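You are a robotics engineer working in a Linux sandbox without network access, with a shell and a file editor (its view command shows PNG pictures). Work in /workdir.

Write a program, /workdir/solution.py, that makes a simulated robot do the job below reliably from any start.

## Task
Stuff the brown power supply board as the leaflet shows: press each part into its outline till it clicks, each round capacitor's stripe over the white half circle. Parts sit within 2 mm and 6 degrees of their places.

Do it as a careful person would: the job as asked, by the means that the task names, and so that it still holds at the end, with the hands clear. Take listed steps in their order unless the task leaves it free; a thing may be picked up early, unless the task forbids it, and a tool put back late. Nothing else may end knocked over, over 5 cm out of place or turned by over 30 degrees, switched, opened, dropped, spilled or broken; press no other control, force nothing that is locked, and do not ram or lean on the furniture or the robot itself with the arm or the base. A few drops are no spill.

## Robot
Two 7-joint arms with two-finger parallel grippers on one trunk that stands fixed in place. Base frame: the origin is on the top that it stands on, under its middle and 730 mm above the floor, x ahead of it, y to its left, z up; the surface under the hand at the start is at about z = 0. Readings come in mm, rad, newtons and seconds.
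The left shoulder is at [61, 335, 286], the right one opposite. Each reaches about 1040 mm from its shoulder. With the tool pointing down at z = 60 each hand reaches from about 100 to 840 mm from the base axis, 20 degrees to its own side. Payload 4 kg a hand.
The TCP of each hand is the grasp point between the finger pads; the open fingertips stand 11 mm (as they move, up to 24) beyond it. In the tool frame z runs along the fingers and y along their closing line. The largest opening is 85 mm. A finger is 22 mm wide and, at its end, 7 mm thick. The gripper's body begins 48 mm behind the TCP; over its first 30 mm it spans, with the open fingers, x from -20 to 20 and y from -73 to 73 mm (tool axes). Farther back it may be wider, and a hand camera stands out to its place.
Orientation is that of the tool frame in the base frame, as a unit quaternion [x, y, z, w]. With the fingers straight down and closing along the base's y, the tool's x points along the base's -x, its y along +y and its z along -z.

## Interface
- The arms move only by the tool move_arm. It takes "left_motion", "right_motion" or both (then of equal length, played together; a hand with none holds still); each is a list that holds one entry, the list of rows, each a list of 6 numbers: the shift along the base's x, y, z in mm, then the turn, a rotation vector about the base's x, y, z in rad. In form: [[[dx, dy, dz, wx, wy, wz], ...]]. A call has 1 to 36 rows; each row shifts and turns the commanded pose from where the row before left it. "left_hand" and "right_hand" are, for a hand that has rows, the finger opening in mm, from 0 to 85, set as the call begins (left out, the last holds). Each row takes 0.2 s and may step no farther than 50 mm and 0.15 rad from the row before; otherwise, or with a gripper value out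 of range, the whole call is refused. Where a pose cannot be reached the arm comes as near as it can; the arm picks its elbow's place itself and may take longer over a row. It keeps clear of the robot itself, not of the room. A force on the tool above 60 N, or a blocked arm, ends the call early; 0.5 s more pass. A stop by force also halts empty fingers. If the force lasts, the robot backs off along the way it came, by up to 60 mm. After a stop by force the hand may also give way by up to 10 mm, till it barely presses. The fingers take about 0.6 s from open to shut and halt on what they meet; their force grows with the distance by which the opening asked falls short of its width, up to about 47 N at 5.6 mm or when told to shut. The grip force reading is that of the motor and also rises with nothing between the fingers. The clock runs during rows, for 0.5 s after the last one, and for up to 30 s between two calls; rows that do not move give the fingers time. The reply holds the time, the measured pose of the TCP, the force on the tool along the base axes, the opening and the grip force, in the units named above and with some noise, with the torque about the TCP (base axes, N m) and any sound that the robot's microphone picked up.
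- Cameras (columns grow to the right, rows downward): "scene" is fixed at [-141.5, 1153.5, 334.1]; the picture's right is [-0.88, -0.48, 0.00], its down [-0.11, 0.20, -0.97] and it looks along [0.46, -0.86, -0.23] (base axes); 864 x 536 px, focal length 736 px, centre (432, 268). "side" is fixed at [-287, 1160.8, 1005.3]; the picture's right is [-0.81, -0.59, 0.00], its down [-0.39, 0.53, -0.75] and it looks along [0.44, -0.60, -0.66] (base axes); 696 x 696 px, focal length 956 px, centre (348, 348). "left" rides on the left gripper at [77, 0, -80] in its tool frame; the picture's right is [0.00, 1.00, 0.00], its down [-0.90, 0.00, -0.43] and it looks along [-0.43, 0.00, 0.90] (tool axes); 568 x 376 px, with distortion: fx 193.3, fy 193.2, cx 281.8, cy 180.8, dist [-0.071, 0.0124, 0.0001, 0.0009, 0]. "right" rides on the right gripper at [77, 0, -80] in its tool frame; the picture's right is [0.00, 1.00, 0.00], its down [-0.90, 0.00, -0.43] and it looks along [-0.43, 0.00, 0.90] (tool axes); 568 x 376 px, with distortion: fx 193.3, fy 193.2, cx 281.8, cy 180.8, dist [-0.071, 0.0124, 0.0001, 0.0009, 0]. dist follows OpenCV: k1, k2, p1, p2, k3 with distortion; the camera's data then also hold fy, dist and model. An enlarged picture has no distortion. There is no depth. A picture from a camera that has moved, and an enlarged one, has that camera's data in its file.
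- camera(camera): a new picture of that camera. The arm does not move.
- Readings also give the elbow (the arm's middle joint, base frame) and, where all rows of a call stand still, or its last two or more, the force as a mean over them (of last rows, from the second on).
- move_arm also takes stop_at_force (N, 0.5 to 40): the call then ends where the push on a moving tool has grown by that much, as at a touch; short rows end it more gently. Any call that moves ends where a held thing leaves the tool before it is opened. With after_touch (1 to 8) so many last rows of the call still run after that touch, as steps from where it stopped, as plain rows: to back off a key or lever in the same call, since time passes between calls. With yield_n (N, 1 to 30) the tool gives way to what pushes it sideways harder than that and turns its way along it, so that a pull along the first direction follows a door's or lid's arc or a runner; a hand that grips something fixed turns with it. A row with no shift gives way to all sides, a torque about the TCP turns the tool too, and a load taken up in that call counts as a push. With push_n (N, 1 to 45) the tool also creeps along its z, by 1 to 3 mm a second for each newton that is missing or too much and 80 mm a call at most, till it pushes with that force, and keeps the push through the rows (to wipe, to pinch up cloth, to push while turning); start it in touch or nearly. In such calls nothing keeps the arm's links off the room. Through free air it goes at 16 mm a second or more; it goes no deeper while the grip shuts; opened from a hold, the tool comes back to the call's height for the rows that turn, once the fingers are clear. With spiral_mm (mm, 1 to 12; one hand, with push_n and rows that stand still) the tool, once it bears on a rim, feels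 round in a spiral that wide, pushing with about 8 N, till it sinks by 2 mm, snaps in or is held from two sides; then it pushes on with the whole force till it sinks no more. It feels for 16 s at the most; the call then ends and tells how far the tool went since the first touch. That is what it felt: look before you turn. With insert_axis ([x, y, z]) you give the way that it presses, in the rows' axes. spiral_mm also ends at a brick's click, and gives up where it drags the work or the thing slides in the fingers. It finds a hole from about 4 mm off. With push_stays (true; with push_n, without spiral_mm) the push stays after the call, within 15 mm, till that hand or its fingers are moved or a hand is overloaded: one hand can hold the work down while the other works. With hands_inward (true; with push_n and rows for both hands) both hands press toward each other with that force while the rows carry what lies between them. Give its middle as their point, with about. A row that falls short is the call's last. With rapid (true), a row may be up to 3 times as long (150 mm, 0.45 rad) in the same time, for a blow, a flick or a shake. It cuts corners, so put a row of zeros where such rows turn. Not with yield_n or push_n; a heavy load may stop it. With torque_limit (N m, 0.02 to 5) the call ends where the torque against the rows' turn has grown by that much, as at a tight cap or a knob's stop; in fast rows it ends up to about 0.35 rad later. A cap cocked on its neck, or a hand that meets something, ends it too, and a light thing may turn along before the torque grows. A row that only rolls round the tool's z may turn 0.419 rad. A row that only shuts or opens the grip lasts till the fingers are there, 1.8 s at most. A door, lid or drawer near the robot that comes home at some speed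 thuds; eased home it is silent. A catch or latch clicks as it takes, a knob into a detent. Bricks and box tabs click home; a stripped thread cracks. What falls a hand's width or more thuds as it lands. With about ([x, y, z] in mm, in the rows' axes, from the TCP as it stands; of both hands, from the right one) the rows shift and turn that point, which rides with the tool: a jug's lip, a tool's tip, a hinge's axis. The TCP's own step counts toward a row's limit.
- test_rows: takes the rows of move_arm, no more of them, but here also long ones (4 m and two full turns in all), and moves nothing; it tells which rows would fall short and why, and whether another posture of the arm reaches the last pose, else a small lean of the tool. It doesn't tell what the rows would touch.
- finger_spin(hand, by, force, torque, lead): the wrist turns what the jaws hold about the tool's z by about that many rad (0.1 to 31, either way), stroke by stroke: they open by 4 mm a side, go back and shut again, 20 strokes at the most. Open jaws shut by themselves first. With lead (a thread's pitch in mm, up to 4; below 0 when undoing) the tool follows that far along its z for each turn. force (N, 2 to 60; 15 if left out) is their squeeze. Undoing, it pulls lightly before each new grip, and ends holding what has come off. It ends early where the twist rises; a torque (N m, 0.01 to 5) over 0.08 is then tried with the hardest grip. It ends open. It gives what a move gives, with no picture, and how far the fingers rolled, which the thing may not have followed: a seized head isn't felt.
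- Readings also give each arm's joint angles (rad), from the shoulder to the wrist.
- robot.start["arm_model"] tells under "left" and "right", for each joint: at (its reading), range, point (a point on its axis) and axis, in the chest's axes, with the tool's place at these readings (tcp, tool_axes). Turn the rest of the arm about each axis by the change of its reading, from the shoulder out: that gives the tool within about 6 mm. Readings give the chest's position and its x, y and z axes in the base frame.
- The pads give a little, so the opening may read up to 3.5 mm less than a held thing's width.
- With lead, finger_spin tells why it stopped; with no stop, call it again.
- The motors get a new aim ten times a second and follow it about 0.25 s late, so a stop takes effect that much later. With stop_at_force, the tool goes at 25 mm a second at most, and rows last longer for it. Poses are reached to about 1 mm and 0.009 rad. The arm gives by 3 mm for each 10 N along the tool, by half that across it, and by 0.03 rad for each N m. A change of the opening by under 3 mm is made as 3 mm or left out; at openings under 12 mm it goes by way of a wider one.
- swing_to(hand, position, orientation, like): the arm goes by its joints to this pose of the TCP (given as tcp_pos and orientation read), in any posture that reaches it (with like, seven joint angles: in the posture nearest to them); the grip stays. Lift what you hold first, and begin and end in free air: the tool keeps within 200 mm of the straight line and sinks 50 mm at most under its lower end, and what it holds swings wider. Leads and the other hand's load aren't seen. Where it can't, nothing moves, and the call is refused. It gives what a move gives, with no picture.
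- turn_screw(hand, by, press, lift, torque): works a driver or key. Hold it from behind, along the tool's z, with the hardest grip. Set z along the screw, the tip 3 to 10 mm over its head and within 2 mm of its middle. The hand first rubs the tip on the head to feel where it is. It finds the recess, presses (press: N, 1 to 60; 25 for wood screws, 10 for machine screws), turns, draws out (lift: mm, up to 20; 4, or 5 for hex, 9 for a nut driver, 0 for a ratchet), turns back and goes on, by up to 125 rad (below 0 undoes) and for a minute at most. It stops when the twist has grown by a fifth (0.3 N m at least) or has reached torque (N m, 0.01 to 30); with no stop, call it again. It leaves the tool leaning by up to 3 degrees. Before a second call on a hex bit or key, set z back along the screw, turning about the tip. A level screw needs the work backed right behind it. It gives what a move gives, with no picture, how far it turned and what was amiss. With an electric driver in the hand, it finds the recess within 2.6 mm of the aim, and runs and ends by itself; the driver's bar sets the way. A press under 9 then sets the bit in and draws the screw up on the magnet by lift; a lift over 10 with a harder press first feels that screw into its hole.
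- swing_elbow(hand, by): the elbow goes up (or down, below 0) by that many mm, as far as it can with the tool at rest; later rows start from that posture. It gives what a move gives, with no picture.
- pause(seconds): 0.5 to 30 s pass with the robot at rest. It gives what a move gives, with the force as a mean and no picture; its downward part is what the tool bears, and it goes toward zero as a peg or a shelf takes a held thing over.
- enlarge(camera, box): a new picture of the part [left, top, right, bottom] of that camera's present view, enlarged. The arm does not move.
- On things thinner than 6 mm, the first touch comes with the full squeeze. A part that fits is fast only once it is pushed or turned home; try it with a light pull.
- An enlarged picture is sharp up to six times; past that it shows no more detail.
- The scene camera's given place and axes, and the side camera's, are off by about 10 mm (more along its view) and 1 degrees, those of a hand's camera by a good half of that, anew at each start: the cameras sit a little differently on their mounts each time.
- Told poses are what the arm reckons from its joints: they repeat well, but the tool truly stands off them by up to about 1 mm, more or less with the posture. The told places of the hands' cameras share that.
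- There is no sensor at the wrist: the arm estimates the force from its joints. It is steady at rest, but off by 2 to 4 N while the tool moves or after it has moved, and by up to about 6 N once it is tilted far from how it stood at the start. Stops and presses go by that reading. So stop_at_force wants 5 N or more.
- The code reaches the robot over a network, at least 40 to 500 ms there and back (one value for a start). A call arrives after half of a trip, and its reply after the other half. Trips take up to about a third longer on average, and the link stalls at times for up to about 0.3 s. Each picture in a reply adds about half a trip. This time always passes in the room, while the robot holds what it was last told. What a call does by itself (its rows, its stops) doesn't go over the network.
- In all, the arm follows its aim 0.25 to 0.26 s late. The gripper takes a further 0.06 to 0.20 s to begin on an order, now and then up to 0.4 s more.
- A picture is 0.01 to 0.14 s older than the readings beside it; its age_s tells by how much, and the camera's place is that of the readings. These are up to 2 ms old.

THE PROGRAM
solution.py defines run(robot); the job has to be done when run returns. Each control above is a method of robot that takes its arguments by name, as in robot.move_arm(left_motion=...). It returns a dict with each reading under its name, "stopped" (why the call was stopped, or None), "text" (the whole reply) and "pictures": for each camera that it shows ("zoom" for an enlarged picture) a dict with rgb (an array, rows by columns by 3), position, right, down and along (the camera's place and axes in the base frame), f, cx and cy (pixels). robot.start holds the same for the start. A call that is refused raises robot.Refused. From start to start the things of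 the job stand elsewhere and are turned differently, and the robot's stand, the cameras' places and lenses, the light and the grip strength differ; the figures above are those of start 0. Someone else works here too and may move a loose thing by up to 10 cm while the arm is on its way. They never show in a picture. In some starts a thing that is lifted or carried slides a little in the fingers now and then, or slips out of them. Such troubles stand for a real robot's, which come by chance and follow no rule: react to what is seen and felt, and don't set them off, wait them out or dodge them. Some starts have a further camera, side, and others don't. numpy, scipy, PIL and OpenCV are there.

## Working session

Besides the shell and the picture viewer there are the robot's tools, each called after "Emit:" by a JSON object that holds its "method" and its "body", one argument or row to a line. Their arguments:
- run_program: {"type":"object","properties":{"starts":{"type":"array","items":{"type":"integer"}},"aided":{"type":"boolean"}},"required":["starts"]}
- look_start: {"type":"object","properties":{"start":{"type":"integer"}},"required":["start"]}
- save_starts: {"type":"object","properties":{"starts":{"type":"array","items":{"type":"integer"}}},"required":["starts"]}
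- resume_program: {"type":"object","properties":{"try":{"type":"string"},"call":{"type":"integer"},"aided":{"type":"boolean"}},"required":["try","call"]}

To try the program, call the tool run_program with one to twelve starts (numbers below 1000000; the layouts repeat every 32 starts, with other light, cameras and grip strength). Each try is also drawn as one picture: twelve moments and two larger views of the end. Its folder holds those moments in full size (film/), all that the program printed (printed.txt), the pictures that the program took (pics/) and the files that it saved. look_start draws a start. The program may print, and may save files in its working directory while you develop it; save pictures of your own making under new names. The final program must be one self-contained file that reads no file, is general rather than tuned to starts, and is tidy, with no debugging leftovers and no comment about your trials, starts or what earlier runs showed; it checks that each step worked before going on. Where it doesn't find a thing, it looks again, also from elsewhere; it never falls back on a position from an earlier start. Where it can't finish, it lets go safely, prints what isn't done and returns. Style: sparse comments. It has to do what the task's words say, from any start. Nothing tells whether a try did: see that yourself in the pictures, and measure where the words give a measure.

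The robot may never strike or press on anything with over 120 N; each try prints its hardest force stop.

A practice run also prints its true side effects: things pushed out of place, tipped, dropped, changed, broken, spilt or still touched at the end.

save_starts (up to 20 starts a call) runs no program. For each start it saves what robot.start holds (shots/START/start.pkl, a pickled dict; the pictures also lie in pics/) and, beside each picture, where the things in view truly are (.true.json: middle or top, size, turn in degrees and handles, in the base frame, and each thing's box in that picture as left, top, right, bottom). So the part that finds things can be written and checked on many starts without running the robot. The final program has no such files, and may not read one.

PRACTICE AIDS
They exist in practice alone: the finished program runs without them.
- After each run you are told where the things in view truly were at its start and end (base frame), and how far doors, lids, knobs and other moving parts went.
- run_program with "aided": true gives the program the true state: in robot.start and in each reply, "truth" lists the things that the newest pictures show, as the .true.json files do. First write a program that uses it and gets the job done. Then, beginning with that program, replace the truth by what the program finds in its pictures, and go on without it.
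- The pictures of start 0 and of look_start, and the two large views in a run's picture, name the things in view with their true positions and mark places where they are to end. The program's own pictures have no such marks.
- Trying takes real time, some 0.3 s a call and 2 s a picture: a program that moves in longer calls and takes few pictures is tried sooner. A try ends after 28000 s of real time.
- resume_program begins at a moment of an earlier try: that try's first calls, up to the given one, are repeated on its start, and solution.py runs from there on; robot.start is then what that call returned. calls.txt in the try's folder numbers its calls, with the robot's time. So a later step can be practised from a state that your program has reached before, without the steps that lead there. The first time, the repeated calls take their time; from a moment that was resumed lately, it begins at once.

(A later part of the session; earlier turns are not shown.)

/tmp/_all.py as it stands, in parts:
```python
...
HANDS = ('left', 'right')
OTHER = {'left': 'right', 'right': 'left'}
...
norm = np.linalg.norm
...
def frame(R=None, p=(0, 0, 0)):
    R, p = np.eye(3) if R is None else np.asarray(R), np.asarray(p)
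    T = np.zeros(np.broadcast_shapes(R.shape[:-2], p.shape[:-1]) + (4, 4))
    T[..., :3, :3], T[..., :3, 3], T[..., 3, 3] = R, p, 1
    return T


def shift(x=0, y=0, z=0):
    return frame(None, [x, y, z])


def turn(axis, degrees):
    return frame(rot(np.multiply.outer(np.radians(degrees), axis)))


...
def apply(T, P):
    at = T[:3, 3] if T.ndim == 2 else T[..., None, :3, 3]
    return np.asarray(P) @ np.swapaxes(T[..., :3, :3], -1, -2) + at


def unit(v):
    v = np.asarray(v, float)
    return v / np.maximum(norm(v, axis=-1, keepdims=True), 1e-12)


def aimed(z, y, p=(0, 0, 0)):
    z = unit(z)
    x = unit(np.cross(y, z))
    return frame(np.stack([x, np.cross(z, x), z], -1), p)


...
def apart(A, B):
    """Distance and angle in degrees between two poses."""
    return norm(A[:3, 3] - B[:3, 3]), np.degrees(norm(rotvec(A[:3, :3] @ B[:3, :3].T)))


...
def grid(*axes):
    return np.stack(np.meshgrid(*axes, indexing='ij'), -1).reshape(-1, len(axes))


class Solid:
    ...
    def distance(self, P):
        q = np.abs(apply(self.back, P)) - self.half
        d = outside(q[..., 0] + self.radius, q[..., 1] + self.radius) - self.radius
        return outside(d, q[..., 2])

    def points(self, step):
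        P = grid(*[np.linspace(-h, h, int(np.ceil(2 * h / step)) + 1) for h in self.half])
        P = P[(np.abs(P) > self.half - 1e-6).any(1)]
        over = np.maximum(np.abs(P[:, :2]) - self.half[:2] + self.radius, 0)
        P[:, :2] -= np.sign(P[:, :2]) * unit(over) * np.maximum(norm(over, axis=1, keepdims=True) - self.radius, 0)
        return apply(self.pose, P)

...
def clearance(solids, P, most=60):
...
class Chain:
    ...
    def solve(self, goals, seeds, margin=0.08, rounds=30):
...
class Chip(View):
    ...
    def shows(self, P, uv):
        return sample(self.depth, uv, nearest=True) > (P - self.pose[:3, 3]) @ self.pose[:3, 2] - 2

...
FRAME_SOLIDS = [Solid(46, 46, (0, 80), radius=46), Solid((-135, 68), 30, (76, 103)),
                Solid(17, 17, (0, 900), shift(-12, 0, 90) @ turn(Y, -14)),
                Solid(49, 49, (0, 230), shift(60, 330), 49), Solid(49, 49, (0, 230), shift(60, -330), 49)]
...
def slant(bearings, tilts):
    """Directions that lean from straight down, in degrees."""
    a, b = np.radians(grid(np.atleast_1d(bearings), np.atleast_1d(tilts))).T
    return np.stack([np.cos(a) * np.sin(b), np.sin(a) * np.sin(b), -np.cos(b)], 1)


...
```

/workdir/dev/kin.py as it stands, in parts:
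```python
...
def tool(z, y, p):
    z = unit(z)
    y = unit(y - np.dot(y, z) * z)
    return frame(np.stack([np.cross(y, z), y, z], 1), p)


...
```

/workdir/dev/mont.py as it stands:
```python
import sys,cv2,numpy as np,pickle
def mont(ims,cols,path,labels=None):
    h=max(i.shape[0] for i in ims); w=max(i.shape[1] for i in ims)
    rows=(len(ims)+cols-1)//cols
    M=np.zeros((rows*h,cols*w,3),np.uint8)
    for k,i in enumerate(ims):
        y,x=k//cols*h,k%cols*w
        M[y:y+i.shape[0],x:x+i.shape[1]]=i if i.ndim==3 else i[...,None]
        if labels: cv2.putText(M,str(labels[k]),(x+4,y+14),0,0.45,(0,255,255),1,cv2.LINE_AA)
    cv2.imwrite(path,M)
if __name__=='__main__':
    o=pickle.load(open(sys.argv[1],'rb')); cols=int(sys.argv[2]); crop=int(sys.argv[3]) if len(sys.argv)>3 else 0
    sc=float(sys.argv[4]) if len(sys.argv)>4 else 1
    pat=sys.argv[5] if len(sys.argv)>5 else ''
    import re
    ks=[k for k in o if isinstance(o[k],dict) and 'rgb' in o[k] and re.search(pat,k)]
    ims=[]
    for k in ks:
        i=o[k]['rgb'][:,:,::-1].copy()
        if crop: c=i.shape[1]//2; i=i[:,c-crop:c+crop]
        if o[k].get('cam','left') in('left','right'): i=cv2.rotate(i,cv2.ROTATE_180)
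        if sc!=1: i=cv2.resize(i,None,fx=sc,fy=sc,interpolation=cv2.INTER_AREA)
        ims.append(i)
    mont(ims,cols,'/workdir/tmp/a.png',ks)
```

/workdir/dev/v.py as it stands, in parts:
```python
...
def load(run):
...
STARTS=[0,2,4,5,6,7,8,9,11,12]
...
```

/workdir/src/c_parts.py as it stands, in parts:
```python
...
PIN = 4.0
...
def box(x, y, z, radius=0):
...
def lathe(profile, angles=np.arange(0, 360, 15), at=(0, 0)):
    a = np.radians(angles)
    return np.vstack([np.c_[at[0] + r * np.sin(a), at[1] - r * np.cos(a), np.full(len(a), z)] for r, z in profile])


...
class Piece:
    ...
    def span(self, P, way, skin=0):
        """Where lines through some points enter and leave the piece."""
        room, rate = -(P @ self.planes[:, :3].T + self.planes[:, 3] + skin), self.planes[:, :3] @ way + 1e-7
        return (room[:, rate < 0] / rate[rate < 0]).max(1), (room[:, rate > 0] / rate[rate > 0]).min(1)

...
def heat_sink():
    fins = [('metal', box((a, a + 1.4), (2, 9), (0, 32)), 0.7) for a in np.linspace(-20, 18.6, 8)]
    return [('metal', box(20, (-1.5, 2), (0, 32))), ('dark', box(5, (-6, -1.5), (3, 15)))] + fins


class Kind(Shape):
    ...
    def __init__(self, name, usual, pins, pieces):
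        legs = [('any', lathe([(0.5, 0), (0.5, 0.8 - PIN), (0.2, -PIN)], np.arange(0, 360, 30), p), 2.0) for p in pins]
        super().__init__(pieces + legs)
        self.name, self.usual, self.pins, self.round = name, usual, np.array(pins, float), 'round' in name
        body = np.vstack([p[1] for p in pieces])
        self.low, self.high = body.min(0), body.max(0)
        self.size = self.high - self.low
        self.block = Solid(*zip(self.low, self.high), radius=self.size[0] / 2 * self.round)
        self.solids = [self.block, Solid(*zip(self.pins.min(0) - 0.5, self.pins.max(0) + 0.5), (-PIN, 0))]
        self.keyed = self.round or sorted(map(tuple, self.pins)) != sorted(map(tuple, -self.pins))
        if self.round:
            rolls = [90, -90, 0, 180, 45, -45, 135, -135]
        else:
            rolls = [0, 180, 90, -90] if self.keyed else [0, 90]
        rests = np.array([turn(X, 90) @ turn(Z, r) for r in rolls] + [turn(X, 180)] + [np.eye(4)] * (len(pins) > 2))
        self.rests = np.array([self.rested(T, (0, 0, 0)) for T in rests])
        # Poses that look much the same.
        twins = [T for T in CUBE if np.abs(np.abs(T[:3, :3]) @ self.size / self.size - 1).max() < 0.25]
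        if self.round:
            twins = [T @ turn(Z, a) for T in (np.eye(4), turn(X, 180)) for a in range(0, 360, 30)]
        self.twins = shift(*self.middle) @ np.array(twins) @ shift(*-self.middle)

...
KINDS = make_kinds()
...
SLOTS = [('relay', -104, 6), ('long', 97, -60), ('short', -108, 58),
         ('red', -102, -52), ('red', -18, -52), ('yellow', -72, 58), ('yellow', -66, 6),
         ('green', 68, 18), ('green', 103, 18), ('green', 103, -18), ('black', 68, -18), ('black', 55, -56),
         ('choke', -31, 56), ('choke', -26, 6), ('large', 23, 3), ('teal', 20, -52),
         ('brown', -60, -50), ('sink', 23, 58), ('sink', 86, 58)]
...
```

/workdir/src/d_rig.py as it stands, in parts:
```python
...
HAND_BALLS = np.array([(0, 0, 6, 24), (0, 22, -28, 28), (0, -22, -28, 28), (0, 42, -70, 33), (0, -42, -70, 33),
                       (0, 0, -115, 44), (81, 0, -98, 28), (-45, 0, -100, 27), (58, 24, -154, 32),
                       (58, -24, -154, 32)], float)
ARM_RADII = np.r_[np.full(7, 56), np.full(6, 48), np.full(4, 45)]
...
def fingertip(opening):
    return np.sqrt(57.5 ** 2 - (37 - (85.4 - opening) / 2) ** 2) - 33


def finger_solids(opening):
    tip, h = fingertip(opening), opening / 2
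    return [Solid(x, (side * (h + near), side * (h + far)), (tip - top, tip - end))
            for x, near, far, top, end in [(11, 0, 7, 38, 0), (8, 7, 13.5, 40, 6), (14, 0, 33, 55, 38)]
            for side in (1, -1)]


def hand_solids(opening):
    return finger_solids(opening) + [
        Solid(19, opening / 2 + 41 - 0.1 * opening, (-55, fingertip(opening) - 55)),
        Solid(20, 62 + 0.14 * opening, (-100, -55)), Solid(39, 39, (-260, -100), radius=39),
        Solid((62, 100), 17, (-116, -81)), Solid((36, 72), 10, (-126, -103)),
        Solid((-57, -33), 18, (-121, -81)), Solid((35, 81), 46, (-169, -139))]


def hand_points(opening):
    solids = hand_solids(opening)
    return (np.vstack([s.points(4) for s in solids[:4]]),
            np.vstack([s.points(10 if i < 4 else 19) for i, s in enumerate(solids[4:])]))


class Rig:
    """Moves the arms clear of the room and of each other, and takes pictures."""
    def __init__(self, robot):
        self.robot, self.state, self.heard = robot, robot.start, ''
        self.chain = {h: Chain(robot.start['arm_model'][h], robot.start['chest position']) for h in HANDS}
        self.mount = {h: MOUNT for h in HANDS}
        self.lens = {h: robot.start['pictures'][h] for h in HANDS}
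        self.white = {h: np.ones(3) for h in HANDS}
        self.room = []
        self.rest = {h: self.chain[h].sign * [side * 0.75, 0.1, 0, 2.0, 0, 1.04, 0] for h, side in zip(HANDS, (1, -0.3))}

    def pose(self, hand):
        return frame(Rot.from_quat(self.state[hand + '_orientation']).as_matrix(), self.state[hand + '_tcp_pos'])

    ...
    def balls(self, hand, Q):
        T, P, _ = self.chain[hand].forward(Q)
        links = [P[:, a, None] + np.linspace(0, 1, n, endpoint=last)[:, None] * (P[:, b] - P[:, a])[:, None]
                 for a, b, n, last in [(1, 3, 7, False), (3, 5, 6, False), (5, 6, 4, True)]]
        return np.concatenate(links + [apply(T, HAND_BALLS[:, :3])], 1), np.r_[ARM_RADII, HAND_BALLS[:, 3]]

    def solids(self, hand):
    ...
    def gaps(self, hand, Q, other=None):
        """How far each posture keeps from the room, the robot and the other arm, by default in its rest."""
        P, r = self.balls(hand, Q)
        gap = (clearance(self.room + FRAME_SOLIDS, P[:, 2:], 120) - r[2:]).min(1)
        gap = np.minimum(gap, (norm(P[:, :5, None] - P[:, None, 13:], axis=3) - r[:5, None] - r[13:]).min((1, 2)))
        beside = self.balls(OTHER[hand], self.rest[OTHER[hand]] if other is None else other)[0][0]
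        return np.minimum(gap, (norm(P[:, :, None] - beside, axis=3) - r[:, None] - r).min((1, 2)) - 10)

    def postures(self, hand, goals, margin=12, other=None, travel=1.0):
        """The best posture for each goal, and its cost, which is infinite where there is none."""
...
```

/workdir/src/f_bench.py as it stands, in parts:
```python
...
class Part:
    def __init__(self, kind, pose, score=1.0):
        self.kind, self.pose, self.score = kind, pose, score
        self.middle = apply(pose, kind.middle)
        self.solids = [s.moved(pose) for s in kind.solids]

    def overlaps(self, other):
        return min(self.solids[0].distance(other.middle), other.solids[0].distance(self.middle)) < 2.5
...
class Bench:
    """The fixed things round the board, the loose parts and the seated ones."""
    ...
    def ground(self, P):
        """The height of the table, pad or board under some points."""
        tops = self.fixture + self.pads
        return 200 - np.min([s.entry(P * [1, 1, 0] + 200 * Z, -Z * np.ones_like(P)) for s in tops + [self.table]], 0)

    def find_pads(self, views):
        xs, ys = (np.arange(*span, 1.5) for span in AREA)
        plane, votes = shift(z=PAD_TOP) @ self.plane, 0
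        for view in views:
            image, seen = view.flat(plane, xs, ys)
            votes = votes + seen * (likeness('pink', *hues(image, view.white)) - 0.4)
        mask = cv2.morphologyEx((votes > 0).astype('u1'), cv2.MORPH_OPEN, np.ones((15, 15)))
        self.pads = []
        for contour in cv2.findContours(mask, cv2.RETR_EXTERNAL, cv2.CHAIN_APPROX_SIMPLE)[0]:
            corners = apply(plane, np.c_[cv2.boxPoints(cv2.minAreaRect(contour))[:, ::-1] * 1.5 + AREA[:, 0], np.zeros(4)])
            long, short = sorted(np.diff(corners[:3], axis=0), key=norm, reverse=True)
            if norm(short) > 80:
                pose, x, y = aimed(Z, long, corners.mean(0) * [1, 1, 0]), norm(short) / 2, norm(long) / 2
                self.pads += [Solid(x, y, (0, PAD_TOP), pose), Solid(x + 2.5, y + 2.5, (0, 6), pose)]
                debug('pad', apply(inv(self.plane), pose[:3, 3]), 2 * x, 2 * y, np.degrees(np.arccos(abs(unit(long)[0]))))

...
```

```bash
cd /workdir && python3 - <<'E'
p='src/c_parts.py'; s=open(p).read()
s=s.replace("""        legs = [('any', lathe([(0.5, 0), (0.5, 0.8 - PIN), (0.2, -PIN)], np.arange(0, 360, 30), p), 2.0) for p in pins]
""","""        weight = 1.6 + len(pieces) / 4
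        legs = [('any', lathe([(0.5, 0), (0.5, 0.8 - PIN), (0.2, -PIN)], np.arange(0, 360, 30), p), weight) for p in pins]
""")
s=s.replace("box((a, a + 1.4), (2, 9), (0, 32)), 0.7)","box((a, a + 1.4), (2, 9), (0, 32)), 0.5)")
open(p,'w').write(s)
p='src/d_rig.py'; s=open(p).read()
s=s.replace("""        self.room = []
""","""        self.room, self.load = [], {h: None for h in HANDS}
""")
s=s.replace("""        return np.concatenate(links + [apply(T, HAND_BALLS[:, :3])], 1), np.r_[ARM_RADII, HAND_BALLS[:, 3]]
""","""        load = self.load[hand]
        balls = np.vstack([HAND_BALLS, HAND_BALLS[0] if load is None else np.r_[load.middle, load.kind.reach]])
        return np.concatenate(links + [apply(T, balls[:, :3])], 1), np.r_[ARM_RADII, balls[:, 3]]
""")
s=s.replace("""        beside = self.balls(OTHER[hand], self.rest[OTHER[hand]] if other is None else other)[0][0]
        return np.minimum(gap, (norm(P[:, :, None] - beside, axis=3) - r[:, None] - r).min((1, 2)) - 10)
""","""        beside, radii = self.balls(OTHER[hand], self.rest[OTHER[hand]] if other is None else other)
        return np.minimum(gap, (norm(P[:, :, None] - beside[0], axis=3) - r[:, None] - radii).min((1, 2)) - 10)
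""")
s=s.replace("""def hand_points(opening):
    solids = hand_solids(opening)
    return (np.vstack([s.points(4) for s in solids[:4]]),
            np.vstack([s.points(10 if i < 4 else 19) for i, s in enumerate(solids[4:])]))


""","")
open(p,'w').write(s)
E
cat > src/h_holds.py <<'E'


# Choosing how to hold a part

COARSE, FINE = (np.vstack([s.points(step * (1 + i)) for i, s in enumerate(finger_solids(0)[:4:2])]) - fingertip(0) * Z
                for step in (11, 2.5))
FLIPS = turn(Z, [0, 180])


class Hold:
    """The pose of a tool in the frame of a part, the part's width there, and the gap beside each finger as it comes."""

    def __init__(self, pose, width, cost, gap=4.0, **more):
        self.pose, self.width, self.cost, self.gap, self.opening = pose, width, cost, gap, width + 2 * gap
        self.__dict__.update(more)

    def gaps(self, solids, part_pose=np.eye(4)):
        """How far the fingers and the rest of the hand keep from some solids."""
        body = np.vstack([s.points(8 if i < 4 else 16) for i, s in enumerate(hand_solids(self.opening)[4:])])
        return [clearance(solids, apply(part_pose @ self.pose, P), 12).min() for P in (finger_cloud(FINE, self.width, self.gap), body)]


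def finger_cloud(points, width, gap):
    width = np.asarray(width)[..., None, None]
    P = points + Y * (width / 2 + gap * (points[:, 1:2] > 3)) + Z * fingertip(width)
    return np.concatenate([P, P * [1, -1, 1]], -2)


def risk(gap, usual):
    return np.where(gap > 0.35 * usual, (usual / np.clip(gap, 0.1, 3 * usual)) ** 2, np.inf)


def holds(kind, R, sway=99):
    """The holds with the tool turned by R: their poses, widths, and costs for how little the pads bear on."""
    hull = kind.hull @ R
    low, high = hull.min(0), hull.max(0)
    tips = np.c_[kind.pins, np.full(len(kind.pins), 0.3 - PIN)] @ R * [1, 0, 1]
    cells = np.vstack([grid(np.arange(low[0] + 0.4, high[0]), [0], np.arange(low[2] + 0.4, high[2])), tips])
    enter, leave = np.array([piece.span(cells @ R.T, R[:, 1]) for piece in kind.pieces]).transpose(1, 0, 2)
    sides = np.array([np.where(leave > enter, side, -99).max(0) for side in (leave, -enter)], 'f4')
    cells, sides = cells[sides[0] > -99][:, ::2].astype('f4'), sides[:, sides[0] > -99]
    sway = int(min(sway, (high[0] - low[0]) / 2 + 7))
    spots = grid(kind.middle @ R[:, 0] + np.arange(-sway, sway + 1), np.arange(low[2] + 3, min(high[2] + 3, low[2] + 34))).astype('f4')
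    bite = np.minimum(11 - np.abs(cells[:, 0] - spots[:, :1]), spots[:, 1:] - cells[:, 1])
    faces, middles, spreads, bites = [], [], [], []
    for side in sides:
        faces.append(np.where(bite > -1, side, -99).max(1))
        touch = ((bite > 1) & (side > faces[-1][:, None] - 0.35)).astype('f4')
        bites.append((touch * bite).max(1))
        touch /= touch.sum(1, keepdims=True) + 1e-6
        middles.append(touch @ cells)
        spreads.append(np.sqrt(np.maximum(touch @ (cells ** 2).sum(1) - (middles[-1] ** 2).sum(1), 0)))
    askew = np.maximum(norm(middles[0] - middles[1], axis=1) - np.ptp(spreads, axis=0), 0)
    cost = (3 / np.clip(np.min(bites, 0), 0.1, 10)) ** 2 + (1.6 / (np.mean(spreads, 0) + 0.3)) ** 2 + np.minimum(askew / 2.5, 1.7) ** 2
    good = cost < 8
    width, centre = (faces[0] + faces[1])[good], (faces[0] - faces[1])[good] / 2
    return frame(R, np.c_[spots[good, 0], centre, spots[good, 1] - fingertip(width)] @ R.T), width, cost[good]


def pick_turns(part):
    """Turns of the tool in the frame of a lying part, each with a cost; the dear ones grip it askew."""
    kind, down = part.kind, -part.pose[2, :3]
    closings = [(X, 0), (Y, 0), (Z, 2)]
    if kind.round:
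        level = unit(np.cross(Z, down + 1e-6 * Y))
        closings = [(turn(Z, a)[:3, :3] @ level, 0) for a in range(0, 180, 15)] + closings[2:]
    closings += [(c @ part.pose[:3, :3], 5) for c in slant(range(0, 180, 12), 90)]
    found = []
    for closing, cost in closings:
        square = [a for a in np.r_[np.eye(3), -np.eye(3)] if abs(a @ closing) < 1e-3 and a @ down > 0.57]
        steep = turn(closing, [0, 15, -15, 30, -30, 45, -45])[:, :3, :3] @ unit(down - closing * (down @ closing))
        for way in square + [a for a in steep if a @ down > 0.57 and all(a @ b < 0.995 for b in square)]:
            found.append((cost + 3 * (1 - way @ down) + 0.15 * (np.abs(way).max() < 0.999), aimed(way, closing)[:3, :3]))
    return sorted(found, key=lambda f: f[0])


class Planner:
    def __init__(self, rig, bench):
        self.rig, self.bench = rig, bench

    def entries(self, hand, goals, other=None, backs=(70, 100, 135)):
        """For each goal of the tool, a posture to come from in a straight line, and its cost."""
        goals = np.reshape(goals, (-1, 1, 4, 4))
        Q, cost = self.rig.postures(hand, goals @ frame(None, np.outer(backs, -Z)), other=other, travel=0.2)
        Q, cost = Q.reshape(len(goals), -1, 7), cost.reshape(len(goals), -1) + np.arange(len(backs))
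        Q, cost = Q[np.arange(len(Q)), cost.argmin(1)], cost.min(1)
        some = np.isfinite(cost)
        if some.any():
            ends, ok = self.rig.chain[hand].solve(goals[some], Q[some], margin=0.06, rounds=12)
            cost[some] += np.where(ok & (np.abs(ends - Q[some]).max(1) < 0.9), 0, np.inf)
        return Q, cost

    def seat_costs(self, kind, seat, poses, widths):
        """What it costs to press a part home with holds of one turn, and the seat to turn it to."""
        seats = seat @ FLIPS[:2 - kind.keyed]
        effort = self.entries('left', seats @ poses[0], backs=(90, 130))[1]
        seat = seats[effort.argmin()]
        around = [s for p in self.bench.seated for s in p.solids] + [self.bench.fixture[0].moved(shift(z=1.5))]
        gap = clearance(around, apply(seat @ poses, finger_cloud(COARSE, widths, 2.5)), 12).min(1)
        aside = norm(poses[:, :2, 3] - kind.middle[:2], axis=1)
        return risk(gap, 2.2) + (aside / 5) ** 2 + 0.05 * effort.min(), seat

    def last_holds(self, kind, seat):
        """Holds from above with which the left hand can press a part home, the cheapest first."""
        found = []
        for R in (turn(Z, range(0, 360, 30 if kind.round else 90)) @ turn(X, 180))[:, :3, :3]:
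            poses, widths, cost = holds(kind, R, sway=3)
            if len(poses):
                more, turned = self.seat_costs(kind, seat, poses, widths)
                cost, height = cost + more, poses[:, 2, 3] - fingertip(widths)
                best = {round(height[i]): i for i in np.argsort(-cost) if np.isfinite(cost[i])}
                found += [Hold(poses[i], widths[i], cost[i], seat=turned, height=height[i]) for i in best.values()]
        return sorted(found, key=lambda h: h.cost)

    def taking_holds(self, first, lasts):
        """Those of the last holds that keep clear of the other hand's hold, the cheapest first."""
        giver = [s.moved(first.pose) for opening in (first.width, first.width + 9) for s in hand_solids(opening)]
        rough = [clearance(giver[:4], apply(h.pose, finger_cloud(COARSE, h.width, h.gap)), 12).min() for h in lasts]
        found = []
        for cost, last in sorted(zip([h.cost for h in lasts] + risk(np.array(rough), 1.0), lasts), key=lambda c: c[0])[:14]:
            if np.isfinite(cost):
                fingers, body = last.gaps(giver)
                found.append((last.cost + risk(fingers, 1.0) + risk(body, 4), last))
        return sorted([f for f in found if np.isfinite(f[0])], key=lambda f: f[0])

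    def meeting(self, first, last):
        """Where the right hand can offer a part to the left one: the postures of both, or None."""
        rig = self.rig
        ways = slant([-130, -90, -50], [25, 45, 65, 90])
        turns = (aimed(ways, X + 0.1 * Z)[:, None] @ turn(Z, range(0, 360, 20)) @ frame(last.pose[:3, :3].T)).reshape(-1, 4, 4)
        giving, taking = turns[:, :3, :3] @ first.pose[:3, 2], turns[:, :3, :3] @ last.pose[:3, 2]
        cost = 2 * norm(unit(giving - taking) - Y, axis=1) + 2 * np.maximum(giving[:, 2] + 0.5, 0)
        turns, cost = turns[np.argsort(cost)[:30]], np.sort(cost)[:30]
        for place in [(320, -10, 165), (340, 0, 240), (400, -60, 300)]:
            poses = shift(*place) @ turns
            right, giving = rig.postures('right', poses @ first.pose, margin=18, travel=0.2)
            left, taking = self.entries('left', poses @ last.pose, backs=(75,))
            for i in np.argsort(cost + giving + taking)[:6]:
                if np.isfinite(giving[i] + taking[i]) and rig.gaps('left', left[i], right[i])[0] > 3:
                    return right[i], left[i]
        return None

    def way_out(self, part, hold):
        """A direction in which a gripped part comes free, and its cost."""
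        around = self.bench.solids([part])
        P = apply(part.pose, np.vstack([part.kind.faces[::3, :3], apply(hold.pose, finger_cloud(COARSE, hold.width, 0))]))
        ways = np.r_[[Z, -(part.pose @ hold.pose)[:3, 2]], -slant(range(0, 360, 30), [25, 55, 85])]
        legs = np.array([(3, 0), (7, 0), (12, 0), (18, 0), (25, 0), (25, 8), (25, 18), (25, 30)])
        before = np.minimum(clearance(around, P, 3), 1.0)
        moved = P + (legs[:, :1] * ways[:, None] + legs[:, 1:] * Z)[:, :, None]
        scrape = np.maximum(before - clearance(around, moved, 3), 0).max((1, 2))
        cost = np.maximum(scrape - 0.5, 0) + 0.5 * (1 - ways[:, 2])
        return ways[cost.argmin()], cost.min()

    def picks(self, part, seat, lasts, R, base):
        """The most promising picks with one turn of the tool."""
        bench, kind, found = self.bench, part.kind, []
        poses, widths, cost = holds(kind, R)
        rough = clearance([bench.table], apply(part.pose @ poses, finger_cloud(COARSE[COARSE[:, 2] > -1], widths, 2))).min(1) if len(poses) else cost
        poses, widths, cost = (a[rough > 0.5] for a in (poses, widths, cost))
        if not len(poses):
            return found
        around, gaps = bench.solids([part]) + [bench.table.moved(shift(z=-1))], np.array([4.5, 2.5, 1.3])
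        room = np.array([risk(clearance(around, apply(part.pose @ poses, finger_cloud(COARSE, widths, g)), 5).min(1), 1.4) for g in gaps])
        choice = (room + (1.3 / gaps[:, None]) ** 2).argmin(0)
        room = room[choice, np.arange(len(poses))]
        cost = cost + base + room + (1.3 / gaps[choice]) ** 2
        if np.isinf(cost.min()):
            return found
        top = apply(poses, finger_cloud(COARSE[COARSE[:, 2] > -20], widths, 0))[..., 2].max(1)
        handing = np.min([h.cost + risk(h.height - top, 1.0) for h in lasts] + [top + np.inf], 0) if base < 2 else np.inf
        for hand in HANDS:
            efforts = self.entries(hand, part.pose @ poses[cost.argmin()] @ FLIPS)[1]
            for flip, effort in zip(FLIPS, efforts):
                onward = {'move': 3 + 3 * part.moves + 0.3 * (hand == 'left')}
                if hand == 'right':
                    onward['give'] = handing
                elif R[2, 2] < -0.999:
                    onward['seat'], turned = self.seat_costs(kind, seat, poses @ flip, widths)
                for aim, more in onward.items():
                    total = cost + more + 0.05 * effort
                    found += [Hold(poses[i] @ flip, widths[i], total[i], gaps[choice[i]], hand=hand, aim=aim, room=room[i],
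                                   seat=turned if aim == 'seat' else None)
                              for i in np.argsort(total)[:3] if np.isfinite(total[i])]
        return found

    def complete(self, part, pick, lasts):
        """Checks a pick closely, and adds to its cost what that shows."""
        fingers, body = pick.gaps(self.bench.solids([part]) + [self.bench.table.moved(shift(z=-1))], part.pose)
        pick.cost += risk(fingers, 1.4) - pick.room + risk(body, 3)
        pick.cost += sum(4 for hand, T in part.tried if hand == pick.hand and np.all(np.array(apart(T, part.pose @ pick.pose)) < (12, 12)))
        if np.isfinite(pick.cost):
            (pick.entry,), (effort,) = self.entries(pick.hand, part.pose @ pick.pose)
            pick.out, scrape = self.way_out(part, pick)
            pick.cost += scrape + 0.01 * effort
        if np.isfinite(pick.cost) and pick.aim == 'give':
            takings = self.taking_holds(pick, lasts)[:3]
            pick.meeting = next(filter(None, (self.meeting(pick, last) for _, last in takings)), None)
            if pick.meeting is None:
                pick.cost = np.inf

    def plan(self, part, seat, lasts):
        """The best way to pick a part up: to seat it, to give it to the left hand or to move it. None if there is none."""
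        best, turns = None, pick_turns(part)
        for low, high, enough in [(0, 0.1, 3.2), (0.1, 4.9, 8), (4.9, 99, 99)]:
            found = [p for base, R in turns if low <= base + 1e-6 < high for p in self.picks(part, seat, lasts, R, base)]
            for pick in sorted(found, key=lambda p: p.cost)[:60]:
                if best and pick.cost > best.cost - 0.2:
                    break
                self.complete(part, pick, lasts)
                if pick.cost < (best.cost if best else np.inf):
                    best = pick
            if best and best.cost < enough + 1.5 * (best.aim == 'move'):
                break
        return best
E
python3 - <<'E'
p='/workdir/src/f_bench.py'; s=open(p).read()
s=s.replace("""        self.solids = [s.moved(pose) for s in kind.solids]
""","""        self.solids = [s.moved(pose) for s in kind.solids]
        self.moves, self.tried = 0, []
""")
s=s.replace("""    def find_pads(self, views):""","""    def settled(self, part):
        \"\"\"The part set down on what it nearly touches.\"\"\"
        P = apply(part.pose, part.kind.hull)
        drop = (P[:, 2] - self.ground(P)).min()
        return Part(part.kind, shift(z=-drop * (abs(drop) < 1.6)) @ part.pose, part.score)

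    def seat(self, slot):
        return self.board @ shift(*slot[1:])

    def find_pads(self, views):""")
open(p,'w').write(s)
E
cat >> dev/v.py <<'E'
class FakeRobot:
    def __init__(self,s): self.start=pickle.load(open(f'/workdir/shots/{s}/start.pkl','rb'))
def planning(s,run='020'):
    d,G=pickle.load(open(f'/workdir/tmp/case{s}.pkl','rb')); b=Bench.__new__(Bench); b.__dict__.update(d)
    b.loose=[b.settled(Part(KINDS[k],T,sc)) for k,T,sc in pickle.load(open(f'/workdir/runs/{run}_start{s}/loose.pkl','rb'))]
    rig=Rig(FakeRobot(s)); rig.room=b.room(); return rig,b,Planner(rig,b)
E
cat > tmp/p.py <<'E'
exec(open('/workdir/dev/v.py').read())
for s in map(int,sys.argv[1:]):
    rig,b,pl=planning(s)
    for slot in SLOTS:
        k=KINDS[slot[0]]; seat=b.seat(slot); t=time.process_time(); rig.room=b.room()
        lasts=pl.last_holds(k,seat); t1=time.process_time()-t
        ps=[p for p in b.loose if p.kind is k]
        if ps:
            p=ps[0]; k0=pl.plan(p,seat,lasts); b.loose.remove(p)
            msg='NONE'
            if k0:
                W=p.pose@k0.pose; msg='%s %s cost %.1f w %.1f gap %.1f tilt %.0f close %s tip %s out %s'%(k0.hand,k0.aim,k0.cost,k0.width,k0.gap,np.degrees(np.arccos(-W[2,2])),np.abs(k0.pose[:3,1]).round(1),apply(k0.pose,fingertip(k0.width)*Z).round(0),k0.out.round(1) if k0.out[2]<.99 else '')
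                if k0.aim=='give':
                    c,l=pl.taking_holds(k0,lasts)[0]; msg+=' | last %.1f w %.1f h %.1f %s'%(c,l.width,l.height,np.abs(l.pose[:3,1]).round(1))
            print(s,slot[0],p.middle.round(0),msg,'%.1f+%.1fs'%(t1,time.process_time()-t-t1),flush=True)
        b.seated.append(Part(k,seat))
E
export OMP_NUM_THREADS=1 OPENBLAS_NUM_THREADS=1; python3 tmp/p.py 0
```

```text
0 relay [473. 386.   8.] left move cost 3.8 w 19.0 gap 4.5 tilt 1 close [1. 0. 0.] tip [-0. -4.  8.] out  0.0+0.1s
0 long [499. 636.   5.] left move cost 4.0 w 30.0 gap 4.5 tilt 0 close [1. 0. 0.] tip [-0. -2. 10.] out  0.0+0.1s
0 short [471.  92.   5.] right give cost 2.2 w 14.0 gap 4.5 tilt 1 close [1. 0. 0.] tip [-0. -2. -5.] out  | last 1.3 w 10.0 h 8.1 [0. 1. 0.] 0.0+0.2s
0 red [572. 510.   6.] left move cost 4.0 w 22.8 gap 4.5 tilt 1 close [1. 0. 0.] tip [-0. -3.  8.] out  0.1+0.1s
0 red [476. 249.   6.] right move cost 3.7 w 22.8 gap 4.5 tilt 1 close [1. 0. 0.] tip [-0. -3.  8.] out  0.1+0.1s
0 yellow [157. 609.   6.] left move cost 3.9 w 26.0 gap 4.5 tilt 1 close [1. 0. 0.] tip [-0. -3. 10.] out  0.0+0.1s
0 yellow [ 46. 122.   6.] right give cost 1.1 w 26.0 gap 4.5 tilt 1 close [1. 0. 0.] tip [-0. -3. -2.] out  | last 0.6 w 12.0 h 11.0 [0. 1. 0.] 0.0+0.2s
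0 green [184. 122.   8.] right give cost 1.4 w 16.1 gap 4.5 tilt 0 close [0.1 1.  0. ] tip [-5.  0.  0.] out  | last 0.7 w 15.9 h 14.2 [0.9 0.5 0. ] 0.1+1.3s
0 green [522. 491.   8.] left move cost 4.1 w 16.1 gap 4.5 tilt 0 close [0.1 1.  0. ] tip [-5.  0.  9.] out  0.1+1.0s
0 green [183. 336.   8.] right give cost 3.1 w 16.1 gap 2.5 tilt 21 close [0.3 0.9 0. ] tip [ 1. -0. -1.] out  | last 0.9 w 15.9 h 17.2 [1. 0. 0.] 0.2+2.7s
0 black [307. 118.   6.] right give cost 2.0 w 12.5 gap 4.5 tilt 0 close [0.1 1.  0. ] tip [-4.  0. -4.] out  | last 0.8 w 12.6 h 10.2 [0. 1. 0.] 0.2+1.1s
0 black [660. -79.   6.] right move cost 5.7 w 12.6 gap 2.5 tilt 15 close [0.5 0.8 0. ] tip [-1. -1.  6.] out  0.2+0.6s
0 choke [440. 410.   9.] left move cost 3.9 w 25.0 gap 4.5 tilt 2 close [1. 0. 0.] tip [-0. -5. 16.] out  0.1+0.2s
0 choke [340. 458.  16.] left move cost 4.2 w 18.8 gap 4.5 tilt 2 close [1. 0. 0.] tip [-0.  4. 15.] out  0.1+0.3s
0 large [146. 224.  19.] right move cost 3.4 w 35.4 gap 4.5 tilt 1 close [1. 0. 0.] tip [-0.  1.  0.] out  0.1+1.9s
0 teal [445. 198.   9.] left move cost 5.3 w 21.0 gap 4.5 tilt 30 close [1. 0. 0.] tip [-0. -1.  2.] out  0.1+1.8s
0 brown [426. 247.  13.] right move cost 5.5 w 40.2 gap 4.5 tilt 6 close [0. 0. 1.] tip [ 2. -0. 20.] out  0.2+2.6s
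0 sink [363. 139.   7.] right give cost 2.2 w 40.0 gap 2.5 tilt 30 close [1. 0. 0.] tip [-0.  4. 10.] out  | last 0.6 w 40.0 h 22.0 [1. 0. 0.] 0.1+6.2s
0 sink [165. 506.   8.] right give cost 1.6 w 40.0 gap 4.5 tilt 30 close [1. 0. 0.] tip [-0.  2. -4.] out  | last 0.6 w 40.0 h 18.0 [1. 0. 0.] 0.1+0.9s
```

```bash
cd /workdir && grep -h refused runs/020_*/log.txt | wc -l; grep -l refused runs/020_*/log.txt; cat > tmp/t.py <<'E'
exec(open('/workdir/dev/v.py').read())
rig,b,pl=planning(0)
for q in ([ 1.79,0.87,0.,1.59,0.66,1.27,0],[1.74,0.99,-0.42,1.3,0.93,1.67,1.68],[1.75,0.98,-0.43,1.34,1.,1.48,0.61],[1.75,0.77,-0.05,1.55,0.67,1.41,0.07],[1.71,0.93,-0.43,1.28,0.94,1.72,1.75]):
    P,r=rig.balls('right',np.array(q)); print(P[0,-1],[ (round((s.distance(P[0,2:])-r[2:]).min()),2+(s.distance(P[0,2:])-r[2:]).argmin()) for s in FRAME_SOLIDS])
p=[p for p in b.loose if p.kind.label=='red' and p.middle[1]<300][0]; seat=b.seat(SLOTS[4]); lasts=pl.last_holds(p.kind,seat)
print([(round(h.cost,1),round(h.height)) for h in lasts][:40])
for base,R in pick_turns(p)[:1]:
    for h in pl.picks(p,seat,lasts,R,base): c=h.cost; pl.complete(p,h,lasts); print(h.hand,h.aim,c,h.cost,h.pose[:3,3],h.pose[:3,0])
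E
python3 tmp/t.py
```

```text
9
runs/020_start2/log.txt
runs/020_start6/log.txt
runs/020_start8/log.txt
[153.65  94.16  90.42] [(51, np.int64(21)), (30, np.int64(21)), (27, np.int64(9)), (56, np.int64(25)), (84, np.int64(2))]
[ 76.12 158.9  130.92] [(88, np.int64(23)), (78, np.int64(23)), (27, np.int64(9)), (47, np.int64(24)), (77, np.int64(2))]
[ 50.34 201.21 103.33] [(104, np.int64(21)), (107, np.int64(21)), (19, np.int64(9)), (24, np.int64(20)), (77, np.int64(2))]
[159.51  94.48 154.64] [(101, np.int64(21)), (74, np.int64(21)), (41, np.int64(10)), (55, np.int64(25)), (90, np.int64(2))]
[ 92.12 164.26 172.65] [(124, np.int64(23)), (112, np.int64(23)), (33, np.int64(9)), (42, np.int64(24)), (81, np.int64(2))]
[]
left move 3.9285740043356534 4.049705670168126 [-0.   20.92  7.75] [ 0.  0. -1.]
left move 3.9303911586788174 4.051519794388933 [-0.   20.92  8.75] [ 0.  0. -1.]
left move 3.9322365207532264 4.053362120240985 [-0.   20.92  9.75] [ 0.  0. -1.]
left move 3.9030927069566625 4.099960412099131 [-0.   20.92  7.75] [0. 0. 1.]
left move 3.9049098612998265 4.161258619771737 [-0.   20.92  8.75] [0. 0. 1.]
left move 3.9067552233742355 4.255214833620461 [-0.   20.92  9.75] [0. 0. 1.]
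right move 3.605019788291995 3.721440610915736 [-0.   20.92  7.75] [ 0.  0. -1.]
right move 3.606836942635159 3.723664771325622 [-0.   20.92  8.75] [ 0.  0. -1.]
right move 3.608682304709568 3.725926723515855 [-0.   20.92  9.75] [ 0.  0. -1.]
right move 3.6295043756316523 3.8316544145091194 [-0.   20.92  7.75] [0. 0. 1.]
right move 3.6313215299748163 3.893344195266845 [-0.   20.92  8.75] [0. 0. 1.]
right move 3.6331668920492253 3.987701261807952 [-0.   20.92  9.75] [0. 0. 1.]
```

```bash
cd /workdir && cat > tmp/t.py <<'E'
exec(open('/workdir/dev/v.py').read())
B={}
for s in STARTS:
    rig,b,pl=planning(s); B[s]=b.board[:2,3]
print({s:v.round(0) for s,v in B.items()}); c=rig.chain['left']; print(c.links,c.low,c.high,c.shoulder)
rig.room=[]
for bx,by in [(271,210),(271,260),(271,310),(271,360),(271,410),(321,210),(321,310),(321,410)]:
    board=aimed(Z,X,[bx,by,30.3]); row=[]
    for key,x,y in SLOTS:
        P=apply(board,[x,y,KINDS[key].high[2]/2+24]); out=''
        for h in HANDS:
            r=unit((P-rig.chain[h].shoulder)*[1,1,0]); got='--'
            for tilt in (0,10,20,30):
                G=aimed(-Z*np.cos(np.radians(tilt))-r*np.sin(np.radians(tilt))*(1 if h=='left' else -1),X,P)@turn(Z,[0,90,180,270])
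                Q,cost=rig.postures(h,G,margin=5)
                if np.isfinite(cost).sum()>=2: got='%2d'%tilt; break
            out+=got+'/'
        row.append(out[:-1])
    print(bx,by,' '.join(row))
print('       ',' '.join('%5s'%s[0][:5] for s in SLOTS))
E
python3 tmp/t.py
```

```text
{0: array([321., 310.]), 2: array([321., 210.]), 4: array([271., 259.]), 5: array([321., 410.]), 6: array([321., 210.]), 7: array([322., 410.]), 8: array([321., 310.]), 9: array([321., 310.]), 11: array([321., 410.]), 12: array([271., 260.])}
[420.79 314.39 309.5 ] [-3.05 -2.2  -3.05  0.03 -3.05 -2.04 -3.05] [3.05 2.2  3.05 2.53 3.05 2.04 3.05] [ 60.  330.2 285.9]
271 210 10/ 0  0/ 0  0/ 0 20/ 0 20/ 0  0/ 0 10/ 0  0/ 0  0/ 0  0/ 0  0/ 0 10/ 0  0/ 0 10/ 0  0/ 0 10/ 0 20/ 0  0/ 0  0/ 0
271 260 10/ 0 10/ 0  0/10 20/ 0 20/ 0  0/ 0 10/ 0  0/ 0  0/ 0  0/ 0 10/ 0 10/ 0  0/ 0 10/ 0 10/ 0 20/ 0 20/ 0  0/ 0  0/ 0
271 310 10/10 20/ 0  0/20 20/10 20/ 0  0/10 10/10  0/ 0  0/ 0 10/ 0 10/ 0 20/ 0  0/ 0 10/ 0 10/ 0 20/ 0 20/ 0  0/ 0  0/ 0
271 360  0/20 20/ 0  0/30 10/20 20/ 0  0/20 10/20 10/ 0 10/ 0 10/ 0 10/ 0 20/ 0  0/10 10/10 10/ 0 20/ 0 20/10  0/ 0  0/ 0
271 410  0/30 20/ 0  0/-- 10/30 20/10  0/30  0/20 10/ 0 10/ 0 10/ 0 10/ 0 20/ 0  0/20 10/20 10/10 20/10 10/20  0/10  0/ 0
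321 210  0/ 0  0/ 0  0/ 0 10/ 0 10/ 0  0/ 0  0/ 0  0/ 0  0/ 0  0/ 0  0/ 0  0/ 0  0/ 0  0/ 0  0/ 0  0/ 0 10/ 0  0/ 0  0/ 0
321 310  0/20 10/ 0  0/20 10/10 10/ 0  0/10  0/10  0/ 0  0/ 0  0/ 0  0/ 0 10/ 0  0/10  0/ 0  0/ 0 10/ 0 10/10  0/ 0  0/ 0
321 410  0/30 10/ 0  0/--  0/30 10/20  0/30  0/30  0/ 0  0/ 0  0/ 0 10/ 0 10/ 0  0/20  0/20  0/10 10/10  0/20  0/20  0/ 0
        relay  long short   red   red yello yello green green green black black choke choke large  teal brown  sink  sink
```

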